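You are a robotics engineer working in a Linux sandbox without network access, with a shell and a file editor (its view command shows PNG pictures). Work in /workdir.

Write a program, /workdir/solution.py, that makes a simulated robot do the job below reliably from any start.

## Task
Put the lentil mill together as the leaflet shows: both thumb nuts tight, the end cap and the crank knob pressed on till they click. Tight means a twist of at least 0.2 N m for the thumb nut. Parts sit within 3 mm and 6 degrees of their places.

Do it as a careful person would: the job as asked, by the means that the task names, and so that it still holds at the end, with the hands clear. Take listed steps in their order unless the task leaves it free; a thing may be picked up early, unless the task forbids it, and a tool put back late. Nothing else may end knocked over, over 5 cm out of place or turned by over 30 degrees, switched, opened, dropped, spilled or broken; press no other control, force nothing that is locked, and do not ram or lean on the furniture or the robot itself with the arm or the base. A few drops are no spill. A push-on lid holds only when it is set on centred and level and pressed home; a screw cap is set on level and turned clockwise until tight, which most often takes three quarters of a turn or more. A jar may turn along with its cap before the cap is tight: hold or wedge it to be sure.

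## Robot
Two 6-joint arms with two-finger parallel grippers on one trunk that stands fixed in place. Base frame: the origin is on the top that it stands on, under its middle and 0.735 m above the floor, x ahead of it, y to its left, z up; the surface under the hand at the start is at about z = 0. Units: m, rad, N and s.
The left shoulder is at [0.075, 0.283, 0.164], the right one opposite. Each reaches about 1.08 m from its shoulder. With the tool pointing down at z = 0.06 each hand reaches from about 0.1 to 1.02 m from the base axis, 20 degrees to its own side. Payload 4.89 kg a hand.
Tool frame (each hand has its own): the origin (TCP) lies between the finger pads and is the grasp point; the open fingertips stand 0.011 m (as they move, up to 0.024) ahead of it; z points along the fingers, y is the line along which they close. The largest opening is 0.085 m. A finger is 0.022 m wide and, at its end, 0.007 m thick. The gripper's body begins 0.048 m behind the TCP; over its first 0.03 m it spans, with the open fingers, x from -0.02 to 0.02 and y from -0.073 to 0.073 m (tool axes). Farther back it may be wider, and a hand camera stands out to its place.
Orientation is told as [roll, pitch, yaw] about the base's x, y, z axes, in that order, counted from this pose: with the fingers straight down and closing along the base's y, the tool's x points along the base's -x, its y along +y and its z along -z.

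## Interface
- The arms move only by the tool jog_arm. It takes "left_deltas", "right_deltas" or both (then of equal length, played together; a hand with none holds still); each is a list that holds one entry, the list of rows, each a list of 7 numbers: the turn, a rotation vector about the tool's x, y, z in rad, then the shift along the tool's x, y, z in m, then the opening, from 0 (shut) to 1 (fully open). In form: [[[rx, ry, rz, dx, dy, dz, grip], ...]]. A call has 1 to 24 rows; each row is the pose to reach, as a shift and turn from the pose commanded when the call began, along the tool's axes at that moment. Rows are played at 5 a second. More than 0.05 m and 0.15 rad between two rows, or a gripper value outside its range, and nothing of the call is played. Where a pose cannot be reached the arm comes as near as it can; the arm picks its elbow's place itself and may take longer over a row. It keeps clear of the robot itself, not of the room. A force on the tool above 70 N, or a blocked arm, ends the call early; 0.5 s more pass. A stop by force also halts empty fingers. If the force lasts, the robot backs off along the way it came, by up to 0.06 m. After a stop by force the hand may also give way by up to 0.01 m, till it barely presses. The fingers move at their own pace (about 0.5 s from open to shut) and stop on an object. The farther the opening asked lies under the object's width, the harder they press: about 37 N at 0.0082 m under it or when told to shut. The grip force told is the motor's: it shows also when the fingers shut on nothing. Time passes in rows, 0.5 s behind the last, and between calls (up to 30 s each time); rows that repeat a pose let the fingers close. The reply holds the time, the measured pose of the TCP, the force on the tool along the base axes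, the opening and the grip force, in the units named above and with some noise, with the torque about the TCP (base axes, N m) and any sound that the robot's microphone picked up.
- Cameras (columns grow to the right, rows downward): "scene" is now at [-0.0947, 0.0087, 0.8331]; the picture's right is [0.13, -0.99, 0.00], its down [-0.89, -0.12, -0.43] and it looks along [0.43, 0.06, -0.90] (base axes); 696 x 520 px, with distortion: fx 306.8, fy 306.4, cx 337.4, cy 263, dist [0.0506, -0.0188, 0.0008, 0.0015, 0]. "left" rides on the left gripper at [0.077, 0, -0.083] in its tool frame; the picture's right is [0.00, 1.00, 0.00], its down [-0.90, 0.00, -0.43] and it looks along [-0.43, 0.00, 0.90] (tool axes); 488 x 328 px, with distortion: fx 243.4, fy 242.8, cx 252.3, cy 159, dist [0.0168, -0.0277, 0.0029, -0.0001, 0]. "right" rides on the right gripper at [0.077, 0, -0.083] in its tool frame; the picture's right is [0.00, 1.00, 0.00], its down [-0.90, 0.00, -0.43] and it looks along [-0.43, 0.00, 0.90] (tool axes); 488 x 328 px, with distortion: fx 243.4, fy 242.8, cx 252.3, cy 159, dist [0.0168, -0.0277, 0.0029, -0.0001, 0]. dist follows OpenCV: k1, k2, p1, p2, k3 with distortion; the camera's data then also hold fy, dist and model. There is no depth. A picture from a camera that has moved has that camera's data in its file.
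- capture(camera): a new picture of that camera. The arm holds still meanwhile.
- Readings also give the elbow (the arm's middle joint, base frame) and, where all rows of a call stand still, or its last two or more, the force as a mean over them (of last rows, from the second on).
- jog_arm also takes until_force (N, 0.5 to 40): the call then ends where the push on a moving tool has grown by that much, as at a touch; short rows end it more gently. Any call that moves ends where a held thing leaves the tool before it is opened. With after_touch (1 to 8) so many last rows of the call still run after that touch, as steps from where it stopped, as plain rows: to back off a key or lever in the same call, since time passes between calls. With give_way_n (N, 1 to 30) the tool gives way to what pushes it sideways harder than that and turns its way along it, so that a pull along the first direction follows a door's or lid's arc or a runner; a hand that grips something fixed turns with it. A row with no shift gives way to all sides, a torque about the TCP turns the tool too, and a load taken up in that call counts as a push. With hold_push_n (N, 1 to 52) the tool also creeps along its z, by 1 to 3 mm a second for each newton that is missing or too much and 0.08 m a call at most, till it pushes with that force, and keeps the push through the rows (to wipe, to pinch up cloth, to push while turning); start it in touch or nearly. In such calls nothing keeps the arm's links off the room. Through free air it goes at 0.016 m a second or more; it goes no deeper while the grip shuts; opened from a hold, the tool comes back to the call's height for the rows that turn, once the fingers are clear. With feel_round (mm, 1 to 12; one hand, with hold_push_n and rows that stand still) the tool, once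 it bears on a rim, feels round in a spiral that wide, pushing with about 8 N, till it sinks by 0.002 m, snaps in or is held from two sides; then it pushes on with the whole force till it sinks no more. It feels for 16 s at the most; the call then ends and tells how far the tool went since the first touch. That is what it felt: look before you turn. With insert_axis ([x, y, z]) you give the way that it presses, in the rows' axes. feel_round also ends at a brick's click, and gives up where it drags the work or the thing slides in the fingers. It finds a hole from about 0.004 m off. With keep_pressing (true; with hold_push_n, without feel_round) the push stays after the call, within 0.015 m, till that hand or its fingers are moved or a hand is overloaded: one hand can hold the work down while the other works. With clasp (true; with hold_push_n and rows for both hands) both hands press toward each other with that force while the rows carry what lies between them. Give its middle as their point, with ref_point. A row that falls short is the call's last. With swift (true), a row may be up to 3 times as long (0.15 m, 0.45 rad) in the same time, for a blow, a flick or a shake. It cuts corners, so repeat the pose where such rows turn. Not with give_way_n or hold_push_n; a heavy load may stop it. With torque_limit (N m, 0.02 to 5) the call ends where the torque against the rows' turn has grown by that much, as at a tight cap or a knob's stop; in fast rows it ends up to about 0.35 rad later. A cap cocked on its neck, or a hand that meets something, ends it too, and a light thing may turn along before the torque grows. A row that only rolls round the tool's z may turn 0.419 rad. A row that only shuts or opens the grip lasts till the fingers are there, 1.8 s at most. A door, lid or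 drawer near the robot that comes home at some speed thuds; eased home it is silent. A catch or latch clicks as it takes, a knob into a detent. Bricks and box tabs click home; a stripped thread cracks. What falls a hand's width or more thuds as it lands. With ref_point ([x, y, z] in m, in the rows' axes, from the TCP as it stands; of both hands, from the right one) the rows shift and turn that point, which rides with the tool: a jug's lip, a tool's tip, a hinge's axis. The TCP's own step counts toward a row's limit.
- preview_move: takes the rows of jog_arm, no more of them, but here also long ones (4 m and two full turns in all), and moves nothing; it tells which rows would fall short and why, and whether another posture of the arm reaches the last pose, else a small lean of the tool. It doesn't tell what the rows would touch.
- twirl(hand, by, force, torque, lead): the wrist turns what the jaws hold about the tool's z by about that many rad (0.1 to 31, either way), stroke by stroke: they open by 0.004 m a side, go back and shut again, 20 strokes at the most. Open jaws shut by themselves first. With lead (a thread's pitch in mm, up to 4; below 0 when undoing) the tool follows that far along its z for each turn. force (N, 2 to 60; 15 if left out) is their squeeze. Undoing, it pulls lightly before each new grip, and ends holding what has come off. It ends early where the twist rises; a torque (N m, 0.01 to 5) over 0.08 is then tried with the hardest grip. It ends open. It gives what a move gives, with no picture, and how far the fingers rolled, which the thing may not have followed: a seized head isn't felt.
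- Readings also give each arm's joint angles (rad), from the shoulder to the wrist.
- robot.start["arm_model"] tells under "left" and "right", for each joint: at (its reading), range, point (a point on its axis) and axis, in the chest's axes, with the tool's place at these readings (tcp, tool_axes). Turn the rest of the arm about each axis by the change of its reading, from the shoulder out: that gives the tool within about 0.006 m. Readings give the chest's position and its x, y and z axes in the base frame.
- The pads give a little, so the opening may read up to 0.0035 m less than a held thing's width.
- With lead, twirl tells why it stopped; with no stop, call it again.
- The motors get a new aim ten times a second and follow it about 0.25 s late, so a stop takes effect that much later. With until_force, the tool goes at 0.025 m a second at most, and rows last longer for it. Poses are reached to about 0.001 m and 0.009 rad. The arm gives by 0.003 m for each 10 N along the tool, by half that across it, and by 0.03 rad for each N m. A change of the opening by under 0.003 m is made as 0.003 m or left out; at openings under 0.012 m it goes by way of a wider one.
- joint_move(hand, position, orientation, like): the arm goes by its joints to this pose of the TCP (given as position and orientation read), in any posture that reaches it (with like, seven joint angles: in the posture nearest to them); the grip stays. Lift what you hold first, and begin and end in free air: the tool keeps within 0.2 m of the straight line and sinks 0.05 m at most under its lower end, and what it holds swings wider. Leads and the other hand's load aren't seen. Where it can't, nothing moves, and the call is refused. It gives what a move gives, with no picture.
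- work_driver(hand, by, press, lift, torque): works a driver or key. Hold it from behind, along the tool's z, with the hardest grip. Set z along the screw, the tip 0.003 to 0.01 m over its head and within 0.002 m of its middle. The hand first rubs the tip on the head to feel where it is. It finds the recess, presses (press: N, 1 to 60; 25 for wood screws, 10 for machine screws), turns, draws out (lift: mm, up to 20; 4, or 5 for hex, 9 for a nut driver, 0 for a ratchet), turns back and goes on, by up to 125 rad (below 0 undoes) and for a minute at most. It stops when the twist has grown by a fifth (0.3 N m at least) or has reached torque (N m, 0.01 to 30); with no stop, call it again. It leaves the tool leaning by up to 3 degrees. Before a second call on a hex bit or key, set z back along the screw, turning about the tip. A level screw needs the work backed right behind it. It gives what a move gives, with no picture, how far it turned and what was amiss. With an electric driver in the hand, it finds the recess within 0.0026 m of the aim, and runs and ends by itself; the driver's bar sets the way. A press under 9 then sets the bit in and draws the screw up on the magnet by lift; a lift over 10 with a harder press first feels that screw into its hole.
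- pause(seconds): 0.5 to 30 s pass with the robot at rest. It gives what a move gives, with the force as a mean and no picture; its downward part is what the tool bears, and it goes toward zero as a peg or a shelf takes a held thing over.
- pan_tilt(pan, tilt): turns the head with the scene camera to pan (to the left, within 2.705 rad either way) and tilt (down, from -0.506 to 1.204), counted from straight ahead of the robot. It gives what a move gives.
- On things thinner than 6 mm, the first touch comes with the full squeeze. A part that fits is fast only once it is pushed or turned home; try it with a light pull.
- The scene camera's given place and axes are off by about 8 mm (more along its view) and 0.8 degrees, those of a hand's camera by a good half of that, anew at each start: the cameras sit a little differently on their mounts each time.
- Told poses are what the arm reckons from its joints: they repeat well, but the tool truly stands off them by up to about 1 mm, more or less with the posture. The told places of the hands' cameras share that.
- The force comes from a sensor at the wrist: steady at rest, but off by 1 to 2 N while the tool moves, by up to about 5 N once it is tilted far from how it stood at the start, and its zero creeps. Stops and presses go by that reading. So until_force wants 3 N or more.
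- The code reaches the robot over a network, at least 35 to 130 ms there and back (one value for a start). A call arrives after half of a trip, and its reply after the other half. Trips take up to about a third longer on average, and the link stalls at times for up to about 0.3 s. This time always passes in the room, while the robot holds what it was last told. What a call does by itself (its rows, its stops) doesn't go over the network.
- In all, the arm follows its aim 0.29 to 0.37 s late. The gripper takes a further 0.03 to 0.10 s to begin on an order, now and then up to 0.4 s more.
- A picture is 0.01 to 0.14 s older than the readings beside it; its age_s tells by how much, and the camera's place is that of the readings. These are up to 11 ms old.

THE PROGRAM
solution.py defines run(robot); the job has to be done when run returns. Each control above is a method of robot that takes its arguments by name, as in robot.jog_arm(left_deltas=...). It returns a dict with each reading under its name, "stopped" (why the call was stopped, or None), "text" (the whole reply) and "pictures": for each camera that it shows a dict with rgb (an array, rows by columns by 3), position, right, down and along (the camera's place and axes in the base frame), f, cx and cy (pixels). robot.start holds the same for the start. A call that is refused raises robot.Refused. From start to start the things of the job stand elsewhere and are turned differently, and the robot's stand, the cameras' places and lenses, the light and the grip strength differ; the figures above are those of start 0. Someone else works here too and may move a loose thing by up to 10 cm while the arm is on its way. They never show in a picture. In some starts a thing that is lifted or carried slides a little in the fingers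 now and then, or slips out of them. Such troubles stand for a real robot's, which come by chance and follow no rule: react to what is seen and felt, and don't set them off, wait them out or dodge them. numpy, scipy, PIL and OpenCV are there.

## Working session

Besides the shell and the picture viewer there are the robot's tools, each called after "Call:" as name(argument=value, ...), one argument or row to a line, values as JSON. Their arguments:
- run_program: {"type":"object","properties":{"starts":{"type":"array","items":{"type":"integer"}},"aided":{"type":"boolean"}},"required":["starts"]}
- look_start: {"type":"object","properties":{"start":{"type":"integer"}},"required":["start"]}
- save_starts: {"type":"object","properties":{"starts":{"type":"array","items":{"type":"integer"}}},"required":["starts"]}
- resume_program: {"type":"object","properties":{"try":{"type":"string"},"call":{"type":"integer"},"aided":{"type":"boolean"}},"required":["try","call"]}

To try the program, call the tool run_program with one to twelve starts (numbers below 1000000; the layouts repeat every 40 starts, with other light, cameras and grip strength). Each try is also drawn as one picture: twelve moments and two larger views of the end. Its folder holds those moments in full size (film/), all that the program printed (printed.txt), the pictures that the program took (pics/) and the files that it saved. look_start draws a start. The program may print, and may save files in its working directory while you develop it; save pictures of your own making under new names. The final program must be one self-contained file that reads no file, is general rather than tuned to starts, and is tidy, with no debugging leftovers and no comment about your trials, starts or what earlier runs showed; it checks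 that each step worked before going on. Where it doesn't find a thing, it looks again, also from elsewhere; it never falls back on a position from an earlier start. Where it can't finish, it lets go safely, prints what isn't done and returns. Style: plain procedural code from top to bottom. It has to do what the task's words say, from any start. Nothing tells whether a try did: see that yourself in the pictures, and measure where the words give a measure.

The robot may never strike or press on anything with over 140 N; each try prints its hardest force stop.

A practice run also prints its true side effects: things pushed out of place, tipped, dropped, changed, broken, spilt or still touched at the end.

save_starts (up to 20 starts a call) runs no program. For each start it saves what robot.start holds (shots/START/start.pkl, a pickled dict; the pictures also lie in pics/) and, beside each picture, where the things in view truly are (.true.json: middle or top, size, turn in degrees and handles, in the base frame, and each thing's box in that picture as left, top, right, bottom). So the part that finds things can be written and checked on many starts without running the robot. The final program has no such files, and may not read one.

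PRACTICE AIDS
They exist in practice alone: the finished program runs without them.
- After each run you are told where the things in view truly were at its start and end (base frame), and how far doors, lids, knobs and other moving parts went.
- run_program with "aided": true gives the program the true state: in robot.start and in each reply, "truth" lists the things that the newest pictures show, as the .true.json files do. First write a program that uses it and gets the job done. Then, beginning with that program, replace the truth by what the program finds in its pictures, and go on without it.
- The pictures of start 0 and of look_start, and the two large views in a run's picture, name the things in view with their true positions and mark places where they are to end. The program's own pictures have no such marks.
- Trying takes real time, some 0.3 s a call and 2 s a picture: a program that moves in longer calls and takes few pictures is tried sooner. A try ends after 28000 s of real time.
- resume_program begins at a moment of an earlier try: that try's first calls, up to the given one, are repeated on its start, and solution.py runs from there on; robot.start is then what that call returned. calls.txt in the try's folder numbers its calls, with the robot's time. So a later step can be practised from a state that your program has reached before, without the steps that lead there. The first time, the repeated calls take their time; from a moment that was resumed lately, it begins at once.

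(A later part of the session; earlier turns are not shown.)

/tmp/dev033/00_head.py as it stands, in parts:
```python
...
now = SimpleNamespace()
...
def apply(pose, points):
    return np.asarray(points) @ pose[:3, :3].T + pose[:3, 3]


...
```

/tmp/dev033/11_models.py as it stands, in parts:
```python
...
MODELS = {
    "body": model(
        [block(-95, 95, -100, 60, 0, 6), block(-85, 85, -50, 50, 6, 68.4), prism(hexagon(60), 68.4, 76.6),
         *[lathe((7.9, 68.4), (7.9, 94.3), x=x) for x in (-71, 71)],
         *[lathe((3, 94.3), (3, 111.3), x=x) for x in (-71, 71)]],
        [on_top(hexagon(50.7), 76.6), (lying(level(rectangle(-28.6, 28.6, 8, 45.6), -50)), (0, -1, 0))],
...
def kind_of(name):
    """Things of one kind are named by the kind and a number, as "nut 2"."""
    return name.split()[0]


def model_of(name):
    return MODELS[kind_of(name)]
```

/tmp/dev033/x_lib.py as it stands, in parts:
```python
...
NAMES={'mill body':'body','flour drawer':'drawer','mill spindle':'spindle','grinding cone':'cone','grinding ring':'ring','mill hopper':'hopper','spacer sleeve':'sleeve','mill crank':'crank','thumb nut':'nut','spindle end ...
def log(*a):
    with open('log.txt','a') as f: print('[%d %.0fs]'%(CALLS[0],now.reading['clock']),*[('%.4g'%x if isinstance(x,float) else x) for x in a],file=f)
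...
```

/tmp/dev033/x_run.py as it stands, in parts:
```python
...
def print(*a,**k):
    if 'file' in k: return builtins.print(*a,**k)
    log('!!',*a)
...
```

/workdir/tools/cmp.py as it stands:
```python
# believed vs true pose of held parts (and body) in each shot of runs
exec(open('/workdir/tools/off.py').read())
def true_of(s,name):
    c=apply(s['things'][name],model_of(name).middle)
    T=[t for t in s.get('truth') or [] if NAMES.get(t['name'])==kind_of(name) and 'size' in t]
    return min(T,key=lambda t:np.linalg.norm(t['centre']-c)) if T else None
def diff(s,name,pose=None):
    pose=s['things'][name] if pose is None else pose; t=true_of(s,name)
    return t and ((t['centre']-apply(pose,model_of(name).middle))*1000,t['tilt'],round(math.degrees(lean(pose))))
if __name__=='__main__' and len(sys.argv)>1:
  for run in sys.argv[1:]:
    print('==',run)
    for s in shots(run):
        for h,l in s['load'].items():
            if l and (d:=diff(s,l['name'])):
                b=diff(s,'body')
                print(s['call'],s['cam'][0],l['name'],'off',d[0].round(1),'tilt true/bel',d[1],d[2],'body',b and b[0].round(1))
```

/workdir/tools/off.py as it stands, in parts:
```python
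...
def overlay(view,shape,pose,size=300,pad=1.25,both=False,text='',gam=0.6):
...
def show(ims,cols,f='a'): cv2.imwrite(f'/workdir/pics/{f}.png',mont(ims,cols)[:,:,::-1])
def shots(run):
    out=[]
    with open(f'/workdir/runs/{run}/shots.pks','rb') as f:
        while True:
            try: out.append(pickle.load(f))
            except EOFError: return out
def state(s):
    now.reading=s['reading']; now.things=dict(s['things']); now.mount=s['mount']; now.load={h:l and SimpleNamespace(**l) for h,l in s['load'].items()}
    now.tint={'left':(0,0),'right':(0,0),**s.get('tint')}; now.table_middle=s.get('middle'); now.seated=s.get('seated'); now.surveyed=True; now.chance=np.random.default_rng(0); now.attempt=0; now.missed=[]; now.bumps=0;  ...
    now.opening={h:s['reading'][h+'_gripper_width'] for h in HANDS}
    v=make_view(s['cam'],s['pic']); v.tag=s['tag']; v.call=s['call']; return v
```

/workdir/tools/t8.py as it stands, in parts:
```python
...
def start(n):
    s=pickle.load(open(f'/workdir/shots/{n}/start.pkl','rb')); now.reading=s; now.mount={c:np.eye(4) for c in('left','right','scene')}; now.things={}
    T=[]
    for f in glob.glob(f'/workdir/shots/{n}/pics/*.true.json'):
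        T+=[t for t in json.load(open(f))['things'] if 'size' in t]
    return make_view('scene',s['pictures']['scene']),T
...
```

View /workdir/pics/a.png

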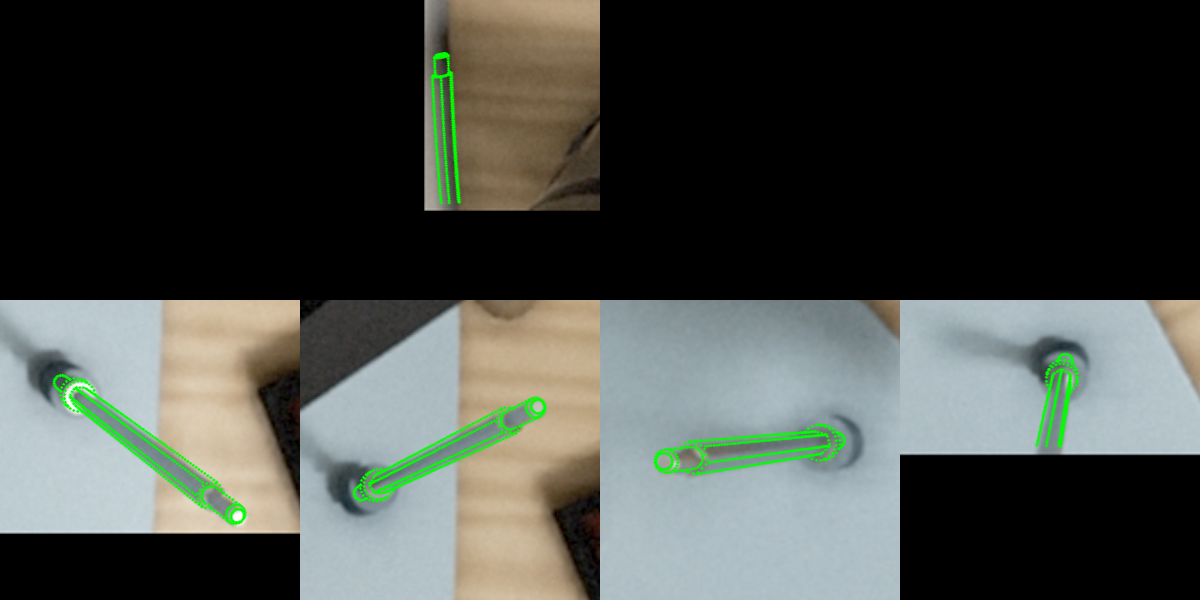

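```bash
cd /workdir && f(){ grep -v '<short> preview' runs/033_start$1/log.txt | awk "/checkpoint $2 /{p=1;next} /checkpoint $3 /{p=0} p" | grep -v -E '\] (off|mill|grip|load .* True)' | cut -c1-${4:-150}; }; echo 35; f 35 survey start_drawer; echo 29; f 29 put_on_spindle put_on_cone;
```

```text
35
[43 119s] inspect drawer 0.7628 0.7628 [ 1.69 -1.86 -1.4   0.    0.19  0.23]
[46 124s] inspect drawer 0.7372 0.7623 0.7059 [-3.97 -0.56 -1.41  0.09 -0.09 -0.04]
[50 138s] pregrasp drawer left 0.7671 [ 0.77  0.09 -0.56  0.03  0.17 -0.05] tool [ 0.  0. -1.] 0.056 1.264
[55 145s]   <jog_arm> stopped in row 17 (left hand): the held thing left the tool; the commanded pose is now the measured one thud None
[55 153s] !! start_drawer : the left arm stopped: stopped in row 17 (left hand): the held thing left the tool; the commanded pose is now the measured 
[61 162s] at drawer 0.1594 [-21.36  -2.75   2.56   0.46  -1.2    2.64]
[63 165s] at drawer 0.1091 [-1.96  0.13 -1.36 -0.09  1.08 -1.69]
[67 174s] seek drawer 0 0.1814 [0.32 0.59 0.05]
[69 180s] seek drawer 0 0.185 [0.11 0.48 0.01]
[71 184s] seek drawer 0 0.4755 [0.53 0.57 0.04]
[74 190s] inspect drawer 0.4529 0.4529 [14.89  1.51  9.12  0.18  0.74 -0.82]
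[76 195s] inspect drawer 0.4239 0.4478 0.4022 [-5.23  4.69 -3.74 -0.01 -0.05  0.13]
[83 225s] shoved drawer [ 45.18 -25.05   0.  ]
[86 228s] inspect drawer 0.2301 0.2301 [  3.12  14.86 126.73   4.4   -2.68  -0.24]
[90 239s] seek drawer 0 0.5291 [0.57 0.54 0.04]
[93 246s] inspect drawer 0.4732 0.4732 [-23.    70.98   0.65   0.44   0.02   2.45]
[95 251s] inspect drawer 0.4398 0.4605 0.4373 [ 1.54  5.39 -1.59 -0.2   0.04 -0.5 ]
[102 282s] shoved drawer [-45.61  22.79   0.6 ]
[105 285s] inspect drawer 0.4777 0.4777 [  0.74 -14.87 -68.64   0.16   6.54  -0.13]
[107 290s] inspect drawer 0.4054 0.4612 0.3627 [-4.25  8.3  -3.07  0.18  0.03 -0.14]
[114 321s] shoved drawer [ 42.48 -27.37  -0.1 ]
[117 324s] inspect drawer 0.4439 0.4439 [  9.42   6.04 141.02   5.71  -2.9    0.15]
[119 330s] inspect drawer 0.4618 0.4261 0.4993 [-15.62  -6.15  -6.64  -0.31   0.07   0.31]
[128 365s] shoved drawer [-26.19 -42.96   0.62]
[131 369s] inspect drawer 0.4958 0.4958 [ -9.89 -12.12  49.49   0.42   0.06   0.62]
[133 374s] inspect drawer 0.4785 0.4799 0.4789 [ 3.39  8.69 -2.66 -0.01 -0.24 -0.57]
[141 409s] shoved drawer [ -1.63 -50.42   0.3 ]
[141 409s] !! start_drawer : there is no way to take hold of the drawer
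[145 423s] at drawer 0.1096 [-10.18   4.38  -1.18   0.57  -1.67  -0.27]
[148 427s] inspect drawer 0.4142 0.4142 [ -2.68  -5.23 -43.43 -10.09   8.49  -0.2 ]
[151 431s] inspect drawer 0.4246 0.4118 0.4415 [-0.05  1.09  0.32  0.25 -0.09 -0.07]
[159 467s] shoved drawer [26.74 44.17  0.2 ]
[163 480s] inspect drawer 0.3717 0.3717 [-4.39  4.06 65.44  0.79  0.1   0.17]
[165 484s] inspect drawer 0.378 0.3658 0.395 [ 2.55  1.42  4.68  1.1  -0.24 -0.8 ]
[174 521s] shoved drawer [-19.74 -47.53   0.1 ]
[180 537s] inspect drawer 0.4223 0.4223 [ -3.82  -7.8  -54.65  -0.15   0.38   0.44]
[183 542s] inspect drawer 0.4134 0.4202 0.4058 [ 1.73  1.01  1.09  0.34 -0.15 -0.37]
[191 576s] shoved drawer [-6.23 49.96 -0.3 ]
[195 588s] inspect drawer 0.4174 0.4174 [  -1.24  -14.36 -191.64   -2.4    -9.16    0.67]
[197 593s] inspect drawer 0.3973 0.4181 0.3682 [-3.59 -1.04 -2.54 -0.17 -0.09  0.2 ]
[205 625s] shoved drawer [ 43.21 -27.04   0.1 ]
[209 638s] inspect drawer 0.4506 0.4506 [  4.2    7.87 144.69   4.57  -2.61   0.37]
[211 642s] inspect drawer 0.4184 0.448 0.3872 [-2.51  0.64 -2.36  0.23  0.08 -0.27]
[220 676s] shoved drawer [-51.17  -0.19   0.2 ]
[220 676s] !! start_drawer : there is no way to take hold of the drawer
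[223 683s] at drawer 0.116 [ 0.97  4.3  -2.62  0.48 -0.59 -1.29]
[225 687s] inspect drawer 0.3406 0.3406 [3072.96  -87.95   17.82    0.22   77.72   39.74]
[227 692s] inspect drawer 0.3581 0.3006 0.4201 [ -11.35  -25.65 3135.82    2.63   82.19    6.53]
[231 707s] pregrasp drawer left 0.3137 [-1.29  0.29  7.67  0.52  1.17 -0.09] tool [ 0. -0. -1.] 0.056 1.33
[236 715s]   <jog_arm> stopped in row 9 (left hand): the held thing left the tool; the commanded pose is now the measured one thud None
[236 720s] !! start_drawer : the left arm stopped: stopped in row 9 (left hand): the held thing left the tool; the commanded pose is now the measured 
[242 729s] at drawer 0.1187 [-0.69 -0.06 -1.89 -0.09 -0.08  0.02]
[245 734s] seek drawer 0 0.7554 [0.49 0.4  0.01]
[248 741s] inspect drawer 0.7554 0.7554 [19.6   9.01  2.89 -0.11  1.   -2.85]
[250 745s] inspect drawer 0.6854 0.7539 0.5769 [-2.19  0.69  0.35 -0.03 -0.24  0.24]
[253 754s] pregrasp drawer left 0.7784 [ 3.54  1.19  0.66  0.15  0.16 -0.26] tool [-0.16  0.03 -0.99] 0.056 0.9429
[260 771s] load drawer 1 False 0.7248 [ 4.12  4.34 -1.56  0.05  0.24  0.09]
[262 775s] plate 8.772 [-0.2  0.6 -0.4]
[264 780s] push drawer 31.94 [-0.3  0.2 -1.2]
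[271 791s] load drawer 2 False 0.6584 [ 3.07 -2.78  2.15 -0.    0.17  0.33]
[273 796s] push drawer 21.5 [-0.9  0.1 -1.7]
[274 799s] push drawer -4.295 [-0.8  0.  -1.6]
[277 802s] at drawer 0.7726 [ 9.26 -0.44  4.27 -0.34  1.    1.29]
29
[108 309s] inspect cone 0.3591 0.3591 [ 542.11 -120.34  499.53    8.75   -5.19  -11.59]
[110 314s] inspect cone 0.2495 0.1945 0.3023 [ 137.66  -77.57 -162.44    2.01    1.22   -0.4 ]
[114 326s] seek cone 0 0.427 [ 0.32 -0.57  0.02]
[117 335s] inspect cone 0.2925 0.2925 [442.82 339.63 249.79  -1.11  -1.57 -18.82]
[119 340s] inspect cone 0.1925 0.234 0.1644 [ 167.03 -161.06  216.01    9.78  -14.63  -26.87]
[122 350s] seek cone 0 0.406 [ 0.23 -0.57  0.02]
[126 358s] inspect cone 0.4098 0.4098 [2987.32  278.99 -470.69    3.68   23.15   -5.67]
[130 367s] inspect cone 0.2218 0.3489 0.1026 [ 9.   -0.79 -0.88  5.06  0.66 -0.02]
[134 379s] seek cone 0 0.4338 [ 0.34 -0.57  0.01]
[137 386s] inspect cone 0.3722 0.3722 [2607.57 -669.86 -335.87   20.84   17.89   28.28]
[139 391s] inspect cone 0.22 0.3711 0.09553 [  5.37  -8.   -39.05  -0.07   0.13   0.01]
[143 401s] seek cone 0 0.3804 [ 0.31 -0.57  0.01]
[147 411s] inspect cone 0.4032 0.4032 [2211.21 -377.58 -175.44   12.34    8.27   31.21]
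[149 416s] inspect cone 0.2714 0.3962 0.1436 [-0.06 -0.7   5.18 -1.76 -0.88 -0.05]
[151 422s] inspect cone 0.2584 0.2343 0.2967 [  -0.49  268.83 -251.58    0.48    2.79   -4.33]
[153 429s] inspect cone 0.2736 0.1004 0.3903 [ 2717.01 -1352.01   384.31   -11.14   -15.68    24.39]
[156 438s] seek cone 0 0.5732 [ 0.35 -0.54  0.01]
[159 447s] inspect cone 0.2756 0.2756 [  391.01  -846.34 -1818.63    27.47   -30.32    17.33]
[161 452s] inspect cone 0.1875 0.2685 0.1028 [-13.52 -13.21 812.82   0.2   -0.15   0.25]
[164 460s] seek cone 0 0.4434 [ 0.31 -0.57  0.01]
[167 470s] inspect cone 0.3947 0.3947 [-1969.7   2066.48   723.14    27.26    31.14    15.61]
[169 474s] inspect cone 0.3255 0.2421 0.3875 [ -44.21    6.52 -846.56    8.16   14.02   23.17]
[171 480s] inspect cone 0.318 0.1275 0.5479 [2607.89  -42.53 -719.82   -1.06   -0.19   26.  ]
[173 487s] inspect cone 0.3396 0.555 0.1405 [-13.4   17.21 710.64  -0.63   0.55  -0.01]
[177 500s] seek cone 0 0.5674 [ 0.29 -0.59  0.01]
[180 508s] inspect cone 0.3333 0.3333 [-2568.9    144.21  1033.31   -14.66   -26.37    -0.17]
[183 513s] inspect cone 0.199 0.2084 0.1903 [ -726.21 -1909.06  1008.34    22.56   -38.59    22.78]
[187 523s] seek cone 0 0.4051 [ 0.2  -0.16  0.03]
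[190 533s] inspect cone 0.2122 0.2122 [1532.79 -301.71   28.73    8.88   28.55   40.68]
[193 539s] seek cone 0 0.4109 [ 0.49 -0.31  0.02]
[196 547s] inspect cone 0.2444 0.2444 [-495.13  655.33 -364.06   -9.13    6.41   14.73]
[199 554s] seek cone 0 0.4036 [ 0.22 -0.16  0.03]
[202 562s] inspect cone 0.1784 0.1784 [2519.08 -727.99 1234.31    7.51   11.21   45.8 ]
[205 568s] seek cone 0.07 0.2219 [0.34 0.04 0.08]
[209 581s] seek cone 0 0.463 [0.44 0.15 0.02]
[212 590s] inspect cone 0.3261 0.3261 [  44.65  192.76 -248.92   -4.75  -14.25    1.18]
[214 594s] inspect cone 0.1572 0.3153 0.02638 [ 0.92  1.29 12.59  0.14  0.88 -0.02]
[217 601s] seek cone 0 0.3725 [0.47 0.28 0.02]
[220 609s] inspect cone 0.3922 0.3922 [ -47.68 -115.13  789.4    -9.2    36.77   -1.55]
[222 613s] inspect cone 0.2218 0.385 0.0138 [   1.1    -0.82 -255.38    3.75   -9.79   -0.02]
[225 621s] seek cone 0 0.556 [0.17 0.21 0.01]
[229 630s] inspect cone 0.6736 0.6736 [ -52.85  -27.52 -866.43    0.28    0.09    2.9 ]
[232 635s] inspect cone 0.6451 0.6468 0.6511 [12.22 19.05 87.07 -0.54 -0.02 -1.02]
[235 645s] pregrasp cone left 0.6933 [-7.26 -2.98  0.95  0.17 -0.06  0.08] tool [-0.03  0.25 -0.97] 0.033 3.056
[241 657s] load cone 1 False 0.4902 [-0.22 -9.88 -0.02  1.16  0.11  2.53]
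[250 680s] load cone 2 False 0.5462 [ -0.27 -12.02   0.55   1.32   0.1    0.84]
[254 696s] push cone -4.073 [-1.2  0.2 -2. ]
[258 700s] at cone 0.6048 [ 1.21  3.23 -3.15  0.29 -0.27 -0.07]
```

```bash
cd /workdir && f(){ grep -v '<short> preview' runs/033_start$1/log.txt | awk "/checkpoint $2 /{p=1;next} /checkpoint $3 /{p=0} p" | grep -v -E '\] (off|mill|grip|load .* True)' | cut -c1-${4:-150}; }; echo 17; f 17 put_on_crank press_on_knob; for n in 12 16; do echo $n;  grep -v '<short> preview' runs/033_start$n/log.txt | awk '/checkpoint survey/{exit} 1' | tail -n +5 | cut -c1-120 | awk '$NF<0.45 || /seek|inspect/'; done
```

```text
17
[389 1019s] inspect knob 0.6627 0.6627 [ 4.02 -7.48 -4.87  0.07 -0.67 -0.17]
[392 1024s] inspect knob 0.6305 0.6579 0.5906 [-10.46   7.39  20.5    0.62   0.49   0.34]
[393 1033s] aside knob right [ 0.34 -0.32  0.02] 1.379 1.379
[396 1043s] pregrasp knob right 0.7904 [ 4.02  0.04 -0.79 -0.09 -0.15  0.21] tool [ 0.09 -0.71 -0.69] 0.04 2.452
[411 1070s] inspect knob 0.7585 0.7585 [  5.4    0.94 -10.14   0.64   1.97   0.43]
[413 1075s] inspect knob 0.6927 0.7538 0.6518 [ -0.29  11.5  169.33  -0.1    0.06  -0.13]
[417 1089s] pregrasp knob right 0.6771 [ 1.84  1.1  -0.41 -0.08 -0.02 -0.06] tool [-0.   -0.07 -1.  ] 0.027 1.744
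[424 1105s] load knob 1 False 0.6613 [-2.11 -2.45 -0.48 -0.22  1.32  0.37]
[424 1105s] crank 0.6599 [-4.62 -0.87  7.01  0.58 -0.01  0.08]
[426 1111s] push knob 5.094 [2.4 4.8 2.3]
[434 1122s] load knob 2 False 0.6487 [ 0.29 -3.09  0.25 -0.19 -0.05 -0.33]
[434 1122s] crank 0.3803 [-6.08 12.6  16.67 -0.73 -0.03 -0.35]
[436 1127s] push knob 6.833 [2.2 3.2 3.2]
[439 1131s] push knob 6.094 [2.4 2.9 3.3]
[442 1135s] push knob 7.01 [2.4 3.8 2.9]
[445 1138s] push knob 6.057 [2.8 3.2 3.7]
[448 1142s] push knob 6.136 [2.  4.6 2.3]
[451 1146s] push knob 5.488 [2.4 2.8 4.1]
[454 1150s] push knob 5.227 [2.1 3.8 3. ]
[457 1154s] push knob 5.839 [2.3 3.8 2.8]
[460 1158s] push knob 5.456 [2.3 4.1 3.2]
[463 1162s] push knob 6.527 [2.4 3.  2.8]
[466 1166s] push knob 4.133 [2.4 4.8 3.2]
[469 1171s] push knob 4.859 [2.7 3.  4.6]
[472 1175s] push knob 4.496 [2.8 3.3 4.1]
[475 1179s] push knob 4.442 [2.5 3.7 3.4]
[478 1183s] push knob 5.586 [2.1 4.  3.2]
[481 1187s] push knob 4.947 [2.6 3.7 3.5]
[484 1191s] push knob 3.729 [2.5 4.5 2.4]
[485 1193s] push knob -2.374 [2.3 4.4 3.8]
[486 1194s] press knob [ 0.7 -0.6  2.1] [-20.64  -1.32  -1.99   0.11  -0.36  -3.83] 
[487 1196s] press knob [ 0.5 -0.6  3.5] [-43.83   5.56  -4.67   0.02  -0.13  -5.45] 
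[488 1197s] press knob [ 0.4 -2.9  5.3] [-59.98   8.82  -3.04  -0.3   -0.26  -6.74] 
[489 1199s] press knob [ 0.6 -4.1  6.8] [-80.13  10.32  -1.94  -0.05  -0.25  -8.48] 
[490 1200s] press knob [ 0.1 -3.8  9.6] [-97.95  21.84  -1.3    0.05  -0.29  -9.62] 
[491 1202s] press knob [-0.2 -4.4 10.8] [-118.78   26.01    4.74   -0.34   -0.27  -11.38] 
[492 1203s] press knob [ 0.8 -3.8 10.8] [-138.87   27.16   -1.03   -0.68   -0.66  -13.11] 
[493 1203s]   <jog_arm> None snap None
[493 1205s] press knob [ 1.6 -4.4 11.7] [-154.13   35.24   -0.57   -0.41   -1.06  -15.41] snap
12
[39 82s] nut 2 0.3
[42 118s] seek nut 2 0 0.1454 [0.4  0.2  0.02]
[44 122s] seek nut 2 0.07 0.2996 [0.35 0.25 0.01]
[48 135s] seek nut 2 0 0.1391 [ 0.53 -0.08  0.  ]
[51 146s] seek nut 2 0 0.2953 [0.36 0.15 0.01]
[54 157s] seek nut 2 0 0.07596 [0.05 0.04 0.01]
[56 161s] seek nut 2 0 0.1469 [0.36 0.25 0.02]
[60 172s] seek nut 2 0 0.0512 [0.06 0.05 0.  ]
[63 177s] seek nut 2 0 0.1425 [0.5  0.15 0.01]
[66 186s] seek nut 2 0 0.5993 [ 0.17 -0.22 -0.  ]
[70 193s] inspect nut 2 0.7417 0.7417 [-140.04 -182.29 2925.54    1.05    3.25    2.32]
[73 198s] inspect nut 2 0.6402 0.6936 0.6001 [-33.11  18.77 233.53  -1.07  -0.74  -0.86]
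16
[39 81s] nut 2 0.2607
[42 117s] seek nut 2 0 0.2464 [0.37 0.19 0.01]
[44 122s] seek nut 2 0.07 0.3232 [0.35 0.2  0.01]
[47 128s] inspect nut 2 0.06194 0.06194 [2842.73  326.35 -275.4     2.65   13.45   32.72]
[51 140s] seek nut 2 0 0 None
[55 150s] seek nut 2 0 0.1532 [0.35 0.21 0.01]
[58 161s] seek nut 2 0 0 None
[60 164s] seek nut 2 0 0 None
[64 173s] seek nut 2 0 0.08015 [0.05 0.02 0.02]
[67 177s] seek nut 2 0 0.2034 [0.41 0.2  0.01]
[70 187s] seek nut 2 0 0.7214 [ 0.19 -0.22  0.01]
[73 192s] inspect nut 2 0.7527 0.7527 [-23.   -73.88 -13.96   0.98   0.8    1.28]
[75 197s] inspect nut 2 0.6987 0.7195 0.6812 [  -9.99  -19.4  1959.22    0.8    -0.79   -1.6 ]
```

```bash
cd /workdir && cat > /tmp/h.py <<'EOF'
exec(open('/workdir/tools/cmp.py').read().split("if __name__")[0])
S=shots('033_start35'); ims=[]
for s in S:
    if s['call'] in (76,95,133,183,225,227,231,245):
        v=state(s); T=[t for t in s['truth'] if 'drawer' in t['name']]
        if 'drawer' in now.things: ims.append(overlay(v,MODELS['drawer'],now.things['drawer'],pad=1.5,text=str(s['call']))); print(s['call'],T[0]['centre'],T[0]['yaw'],T[0]['tilt'],diff(s,'drawer'),now.things['drawer'][2,:3])
show(ims,4)
import re
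for d in sorted(glob.glob('/workdir/runs/03[123]_*')):
    L=open(d+'/log.txt').read(); S=None
    for m in re.finditer(r'\[(\d+) \d+s\] !! (\w+) ?([\w ]*): .*held thing left',L):
        S=S or shots(d[14:]); name=m[3].strip() or 'drawer'; c=int(m[1]); before=[s for s in S if s['call']<c][-1]
        others=[apply(P,model_of(n).middle) for n,P in before['things'].items() if kind_of(n)==kind_of(name) and n!=name]
        T=[t for s in S if s['call']>c for t in s['truth'] or [] if NAMES.get(t['name'])==kind_of(name) and all(np.linalg.norm(o-t['centre'])>0.01 for o in others)]
        print(d[14:],name,'inj' if 'injected' in L[m.start():m.end()+30] else 'REAL',T and (T[0]['centre'],T[0]['tilt']),end=' | ')
EOF
python3 /tmp/h.py
```

```text
76 [0.5, 0.573, 0.019] -103.0 176 (array([ 0.6 , -0.34, -0.2 ]), 176, 176) [-0.01 -0.07 -1.  ]
95 [0.539, 0.552, 0.019] -110.0 176 (array([ 0.51,  0.26, -0.15]), 176, 176) [-0.01 -0.07 -1.  ]
133 [0.512, 0.512, 0.019] -116.0 176 (array([ 0.86, -0.84, -0.05]), 176, 176) [-0.02 -0.06 -1.  ]
183 [0.512, 0.48, 0.019] -115.0 176 (array([ 0.64, -0.25, -0.2 ]), 176, 176) [-0.   -0.07 -1.  ]
225 [0.515, 0.488, 0.019] -109.0 176 (array([ 4.89, -1.7 , -0.45]), 176, 176) [-0.   -0.07 -1.  ]
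227 [0.515, 0.488, 0.019] -109.0 176 (array([17.3 , -8.3 ,  0.71]), 176, 1) [-0.01  0.    1.  ]
231 [0.515, 0.488, 0.019] -109.0 176 (array([ 0.87, -0.  , -2.69]), 176, 0) [-0.  0.  1.]
031_start1 cap REAL ([0.263, -0.357, 0.018], 90) | 031_start14 spindle REAL ([0.242, 0.359, 0.006], 92) | 031_start19 ring REAL ([0.178, 0.197, 0.019], 14) | 031_start6 nut 1 REAL ([0.379, -0.403, 0.023], 0) | 031_start6 crank REAL ([0.338, -0.298, 0.021], 0) | 032_start0 spindle inj ([0.359, 0.211, 0.071], 0) | 032_start0 hopper inj ([0.439, -0.324, 0.032], 0) | 032_start0 cap inj ([0.483, -0.045, 0.008], 87) | 032_start10 spindle inj ([0.319, 0.119, 0.071], 0) | 032_start10 ring inj ([0.301, -0.088, 0.081], 0) | 032_start10 sleeve inj ([0.314, -0.082, 0.144], 2) | 032_start15 cone inj ([0.483, 0.304, 0.022], 0) | 032_start15 hopper inj ([0.221, -0.167, 0.032], 78) | 032_start15 cap inj ([0.442, -0.113, 0.01], 0) | 032_start18 ring inj ([0.391, 0.257, 0.023], 0) | 032_start18 nut 2 inj ([0.294, -0.19, 0.023], 0) | 032_start18 crank inj ([0.353, -0.136, 0.015], 5) | 032_start21 drawer inj ([0.211, 0.512, 0.031], 0) | 032_start21 spindle inj ([0.197, 0.258, 0.006], 92) | 032_start24 cone inj ([0.336, 0.221, 0.012], 0) | 032_start24 sleeve inj ([0.376, -0.07, 0.009], 90) | 032_start24 cap inj ([0.318, -0.05, 0.01], 134) | 032_start27 drawer inj ([0.471, 0.535, 0.031], 0) | 032_start27 hopper inj ([0.483, -0.175, 0.028], 11) | 032_start27 crank inj ([0.484, 0.111, 0.011], 0) | 032_start28 spindle inj ([0.285, -0.096, 0.113], 0) | 032_start28 hopper REAL ([0.468, -0.423, 0.032], 0) | 032_start28 nut 1 inj ([0.254, -0.367, 0.023], 0) | 032_start34 drawer REAL ([0.264, 0.109, 0.031], 0) | 032_start34 ring REAL ([0.182, -0.022, 0.013], 0) | 032_start34 nut 2 inj ([0.217, -0.255, 0.012], 90) | 032_start34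 crank inj ([0.304, -0.442, 0.021], 0) | 032_start4 cone inj ([0.239, 0.22, 0.022], 0) | 032_start4 sleeve inj ([0.174, -0.377, 0.016], 0) | 032_start4 crank inj ([0.337, -0.149, 0.011], 0) | 032_start8 drawer inj ([0.389, 0.208, 0.031], 0) | 032_start8 ring inj ([0.384, 0.001, 0.013], 0) | 032_start8 knob inj ([0.339, -0.396, 0.022], 78) | 032_start8 knob REAL ([0.28, -0.349, 0.022], 78) | 032_start8 cap REAL ([0.439, -0.251, 0.008], 87) | 032_start9 drawer inj ([0.213, 0.223, 0.031], 0) | 032_start9 nut 1 inj ([0.351, -0.343, 0.023], 0) | 032_start9 knob inj ([0.146, -0.35, 0.03], 10) | 033_start17 drawer REAL ([0.341, 0.23, 0.031], 0) | 033_start17 hopper REAL ([0.496, -0.396, 0.028], 11) | 033_start22 drawer REAL ([0.339, 0.399, 0.027], 6) | 033_start22 spindle REAL ([0.368, 0.01, 0.011], 87) | 033_start22 nut 2 REAL ([0.398, -0.258, 0.013], 0) | 033_start22 crank REAL ([0.349, -0.387, 0.021], 0) | 033_start35 drawer REAL ([0.5, 0.573, 0.019], 176) | 033_start35 drawer REAL ([0.496, 0.432, 0.026], 10) | 033_start35 cone REAL ([0.454, 0.222, 0.012], 0) | 033_start35 hopper REAL ([0.279, -0.397, 0.022], 0) | 
```

View /workdir/pics/a.png

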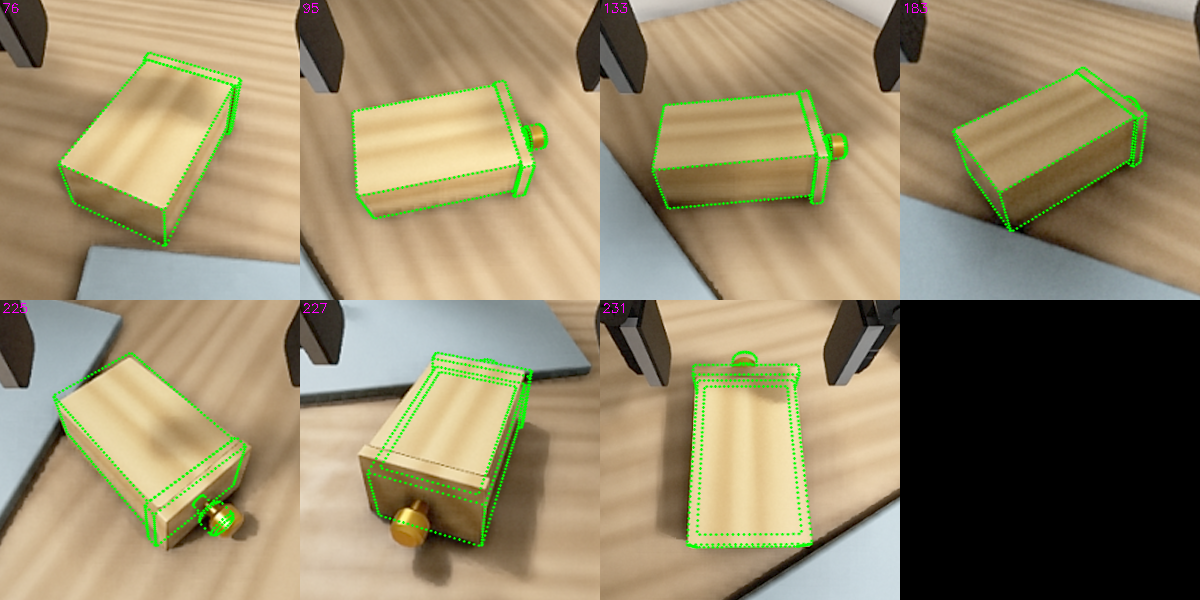

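```bash
cd /workdir && cat > /tmp/h.py <<'EOF'
import re,glob,collections
D=collections.defaultdict(list)
for d in sorted(glob.glob('/workdir/runs/03[123]_*')):
    cur=[];name=None
    for l in open(d+'/log.txt'):
        m=re.match(r'\[(\d+) \d+s\] push (\w+)(?: \d(?= -?\d))? (\S+) \[',l)
        if m: name=m[2]; cur.append(round(float(m[3])))
        elif ('checkpoint' in l or '!!' in l) and cur: D[name].append(cur); cur=[]
for k,v in D.items(): print(k,collections.Counter(c[0] for c in v if len(c)==1).most_common(),[c[:8] for c in v if len(c)>1])
EOF
python3 /tmp/h.py; cat /tmp/dbg2.py
```

```text
drawer [(-4, 22), (-3, 4)] [[40, 43, 43, 31, -5], [35, 27, -4], [40, 30, -4], [41, 41, 32, -4], [41, 43, 31, -4], [12, 3, -4], [43, 43, 41, 44, 43, 43, 43, 43], [40, 32, -4], [32, 22, -4]]
spindle [(0, 19), (1, 5), (-1, 5)] [[15, 6, 1]]
cone [(-4, 17), (-3, 8), (-5, 5)] [[82, 81, 81, 72, -4]]
ring [(1, 17), (2, 4), (0, 2)] [[7, 2, 2], [7, 1, 2], [7, 7, 7, 1, 1], [9, 7, 7, 1, 1], [7, 8, 8, 7, 8, 7, 2, 2], [8, 7, 7, 7, 1, 1], [7, 0, 0]]
hopper [(1, 14), (0, 8)] [[16, 16, 16, 8, 0], [16, 9, 1], [19, 10, 1], [17, 8, 1], [17, 7, 1], [20, 9, 1], [19, 16, 9, 2], [18, 8, 1], [21, 9, 1]]
nut [(0, 26), (-1, 19), (-2, 6), (2, 1), (1, 1), (-3, 1), (3, 1)] [[6, 0], [7, 0, 0], [3, 0, 0], [6, 0, 0], [5, 0, 0], [5, 5, 5, 5, 0], [6, 1, 1]]
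sleeve [(0, 10), (1, 8), (2, 4), (-1, 4), (-2, 2)] [[24, 15, 0], [23, 15, 1]]
crank [(0, 20), (1, 5), (-1, 2)] [[10, 11, 11, 11, 12, 11, 11, 11], [11, 3, 1], [10, 10, 11, 11, 12, 10, 11, 10], [10, 2, 0]]
knob [(-3, 15), (-4, 2)] [[6, 5, -2, -3], [8, 7, 7, 7, 8, 6, 7, 6], [5, -3, -4], [6, 5, -3, -3], [6, -3, -3], [7, 8, 9, 8, 8, 6, 8, 7], [5, -4], [5, 7, 6, 7, 6, 6, 5, 5], [8, -4], [5, 2], [7, -3, -3], [7, 3, -3], [5, 0], [8, 0, -3]]
cap [(0, 10), (1, 6), (2, 3), (-1, 3), (8, 1)] [[9, 10, 9, 9, 10, 9, 9, 9], [11, 10, 11, 2, 0], [9, 1, 1], [9, 9, 10, 1, -1], [10, 8, 10, 10, 10, 2, 1], [11, 9, 10, 1, 1], [8, 2, 1], [9, 1, 1]]
import sys; B_=sys.argv[1:]; sys.argv=sys.argv[:1]
exec(open('/tmp/dbg.py').read())
def setup(n):
    global L; L={'pics':0,'moved':[]}
    init(Fake(n)); now.things=dict(WORLDS[n]); now.surveyed=True; now.mount={c:np.eye(4) for c in('left','right','scene')}
    nap=[t for m in os.listdir('/workdir/shots') if int(m)%40==n for f in glob.glob(f'/workdir/shots/{m}/pics/*.true.json') for t in json.load(open(f))['things'] if t['name']=='napkin']
    now.table_middle=(nap[0]['centre'][1]+0.594 if nap else round(now.things['leaflet'][1,3]/0.05)*0.05)-0.01
    clear_hands()
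def why(n,name):
    setup(n); print(n,name,'at',middle_of(name),'lean %.0f head %.0f'%(math.degrees(lean(now.things[name])),math.degrees(heading(now.things[name]))),'body',now.things['body'][:2,3],'%.0f'%math.degrees(heading(now.things['body'])),'mid',now.table_middle)
    print('   near',{o:round(np.linalg.norm(middle_of(o)-middle_of(name))*1000) for o in now.things if o!=name and np.linalg.norm(middle_of(o)-middle_of(name))<0.13})
    G=grasps_of(kind_of(name)); T=np.array([g.tool for g in G]); W=np.array([g.width for g in G]); P=now.things[name]@T
    for h in HANDS:
        ok=np.isfinite(posture_cost(h,P)); hg=np.array([hand_gap(p[None],jaw_opening(w),[name])[0] for p,w in zip(P[ok],W[ok])]); ag=arm_gap(h,P[ok],[name])
        c=clearance_cost(h,name,P[ok],W[ok],LIFTS)
        print('  ',h,len(G),'posture',ok.sum(),'hand',(hg>0.0012).sum(),'arm',(ag>0.004).sum(),'both',((hg>0.0012)&(ag>0.004)).sum(),'all',np.isfinite(c).sum(),'best arm gap %.0f'%(ag[hg>0.0012].max()*1000 if (hg>0.0012).any() else -999))
        if name=='drawer':
            goal=now.things['body']@shift(0,-0.045,0.004)@SEATS[name]; Q=goal@T; ok=np.isfinite(posture_cost(h,Q)); hg=hand_gap(Q[ok],0.07,[name]); ag=arm_gap(h,Q[ok],[name])
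            B=now.things['body']; c=clearance_cost(h,name,Q[ok],W[ok],B@np.array([shift(y=-0.016),shift(y=-0.052)])@inverse(B))
            print('      goal',goal[:2,3],'posture',ok.sum(),'hand',(hg>0.0012).sum(),'arm',(ag>0.004).sum(),'all',np.isfinite(c).sum())
if B_:
  for a in B_[1:][int(B_[0])::2]:
    n,name=a.split(':'); why(int(n),name.replace('_',' '))
```

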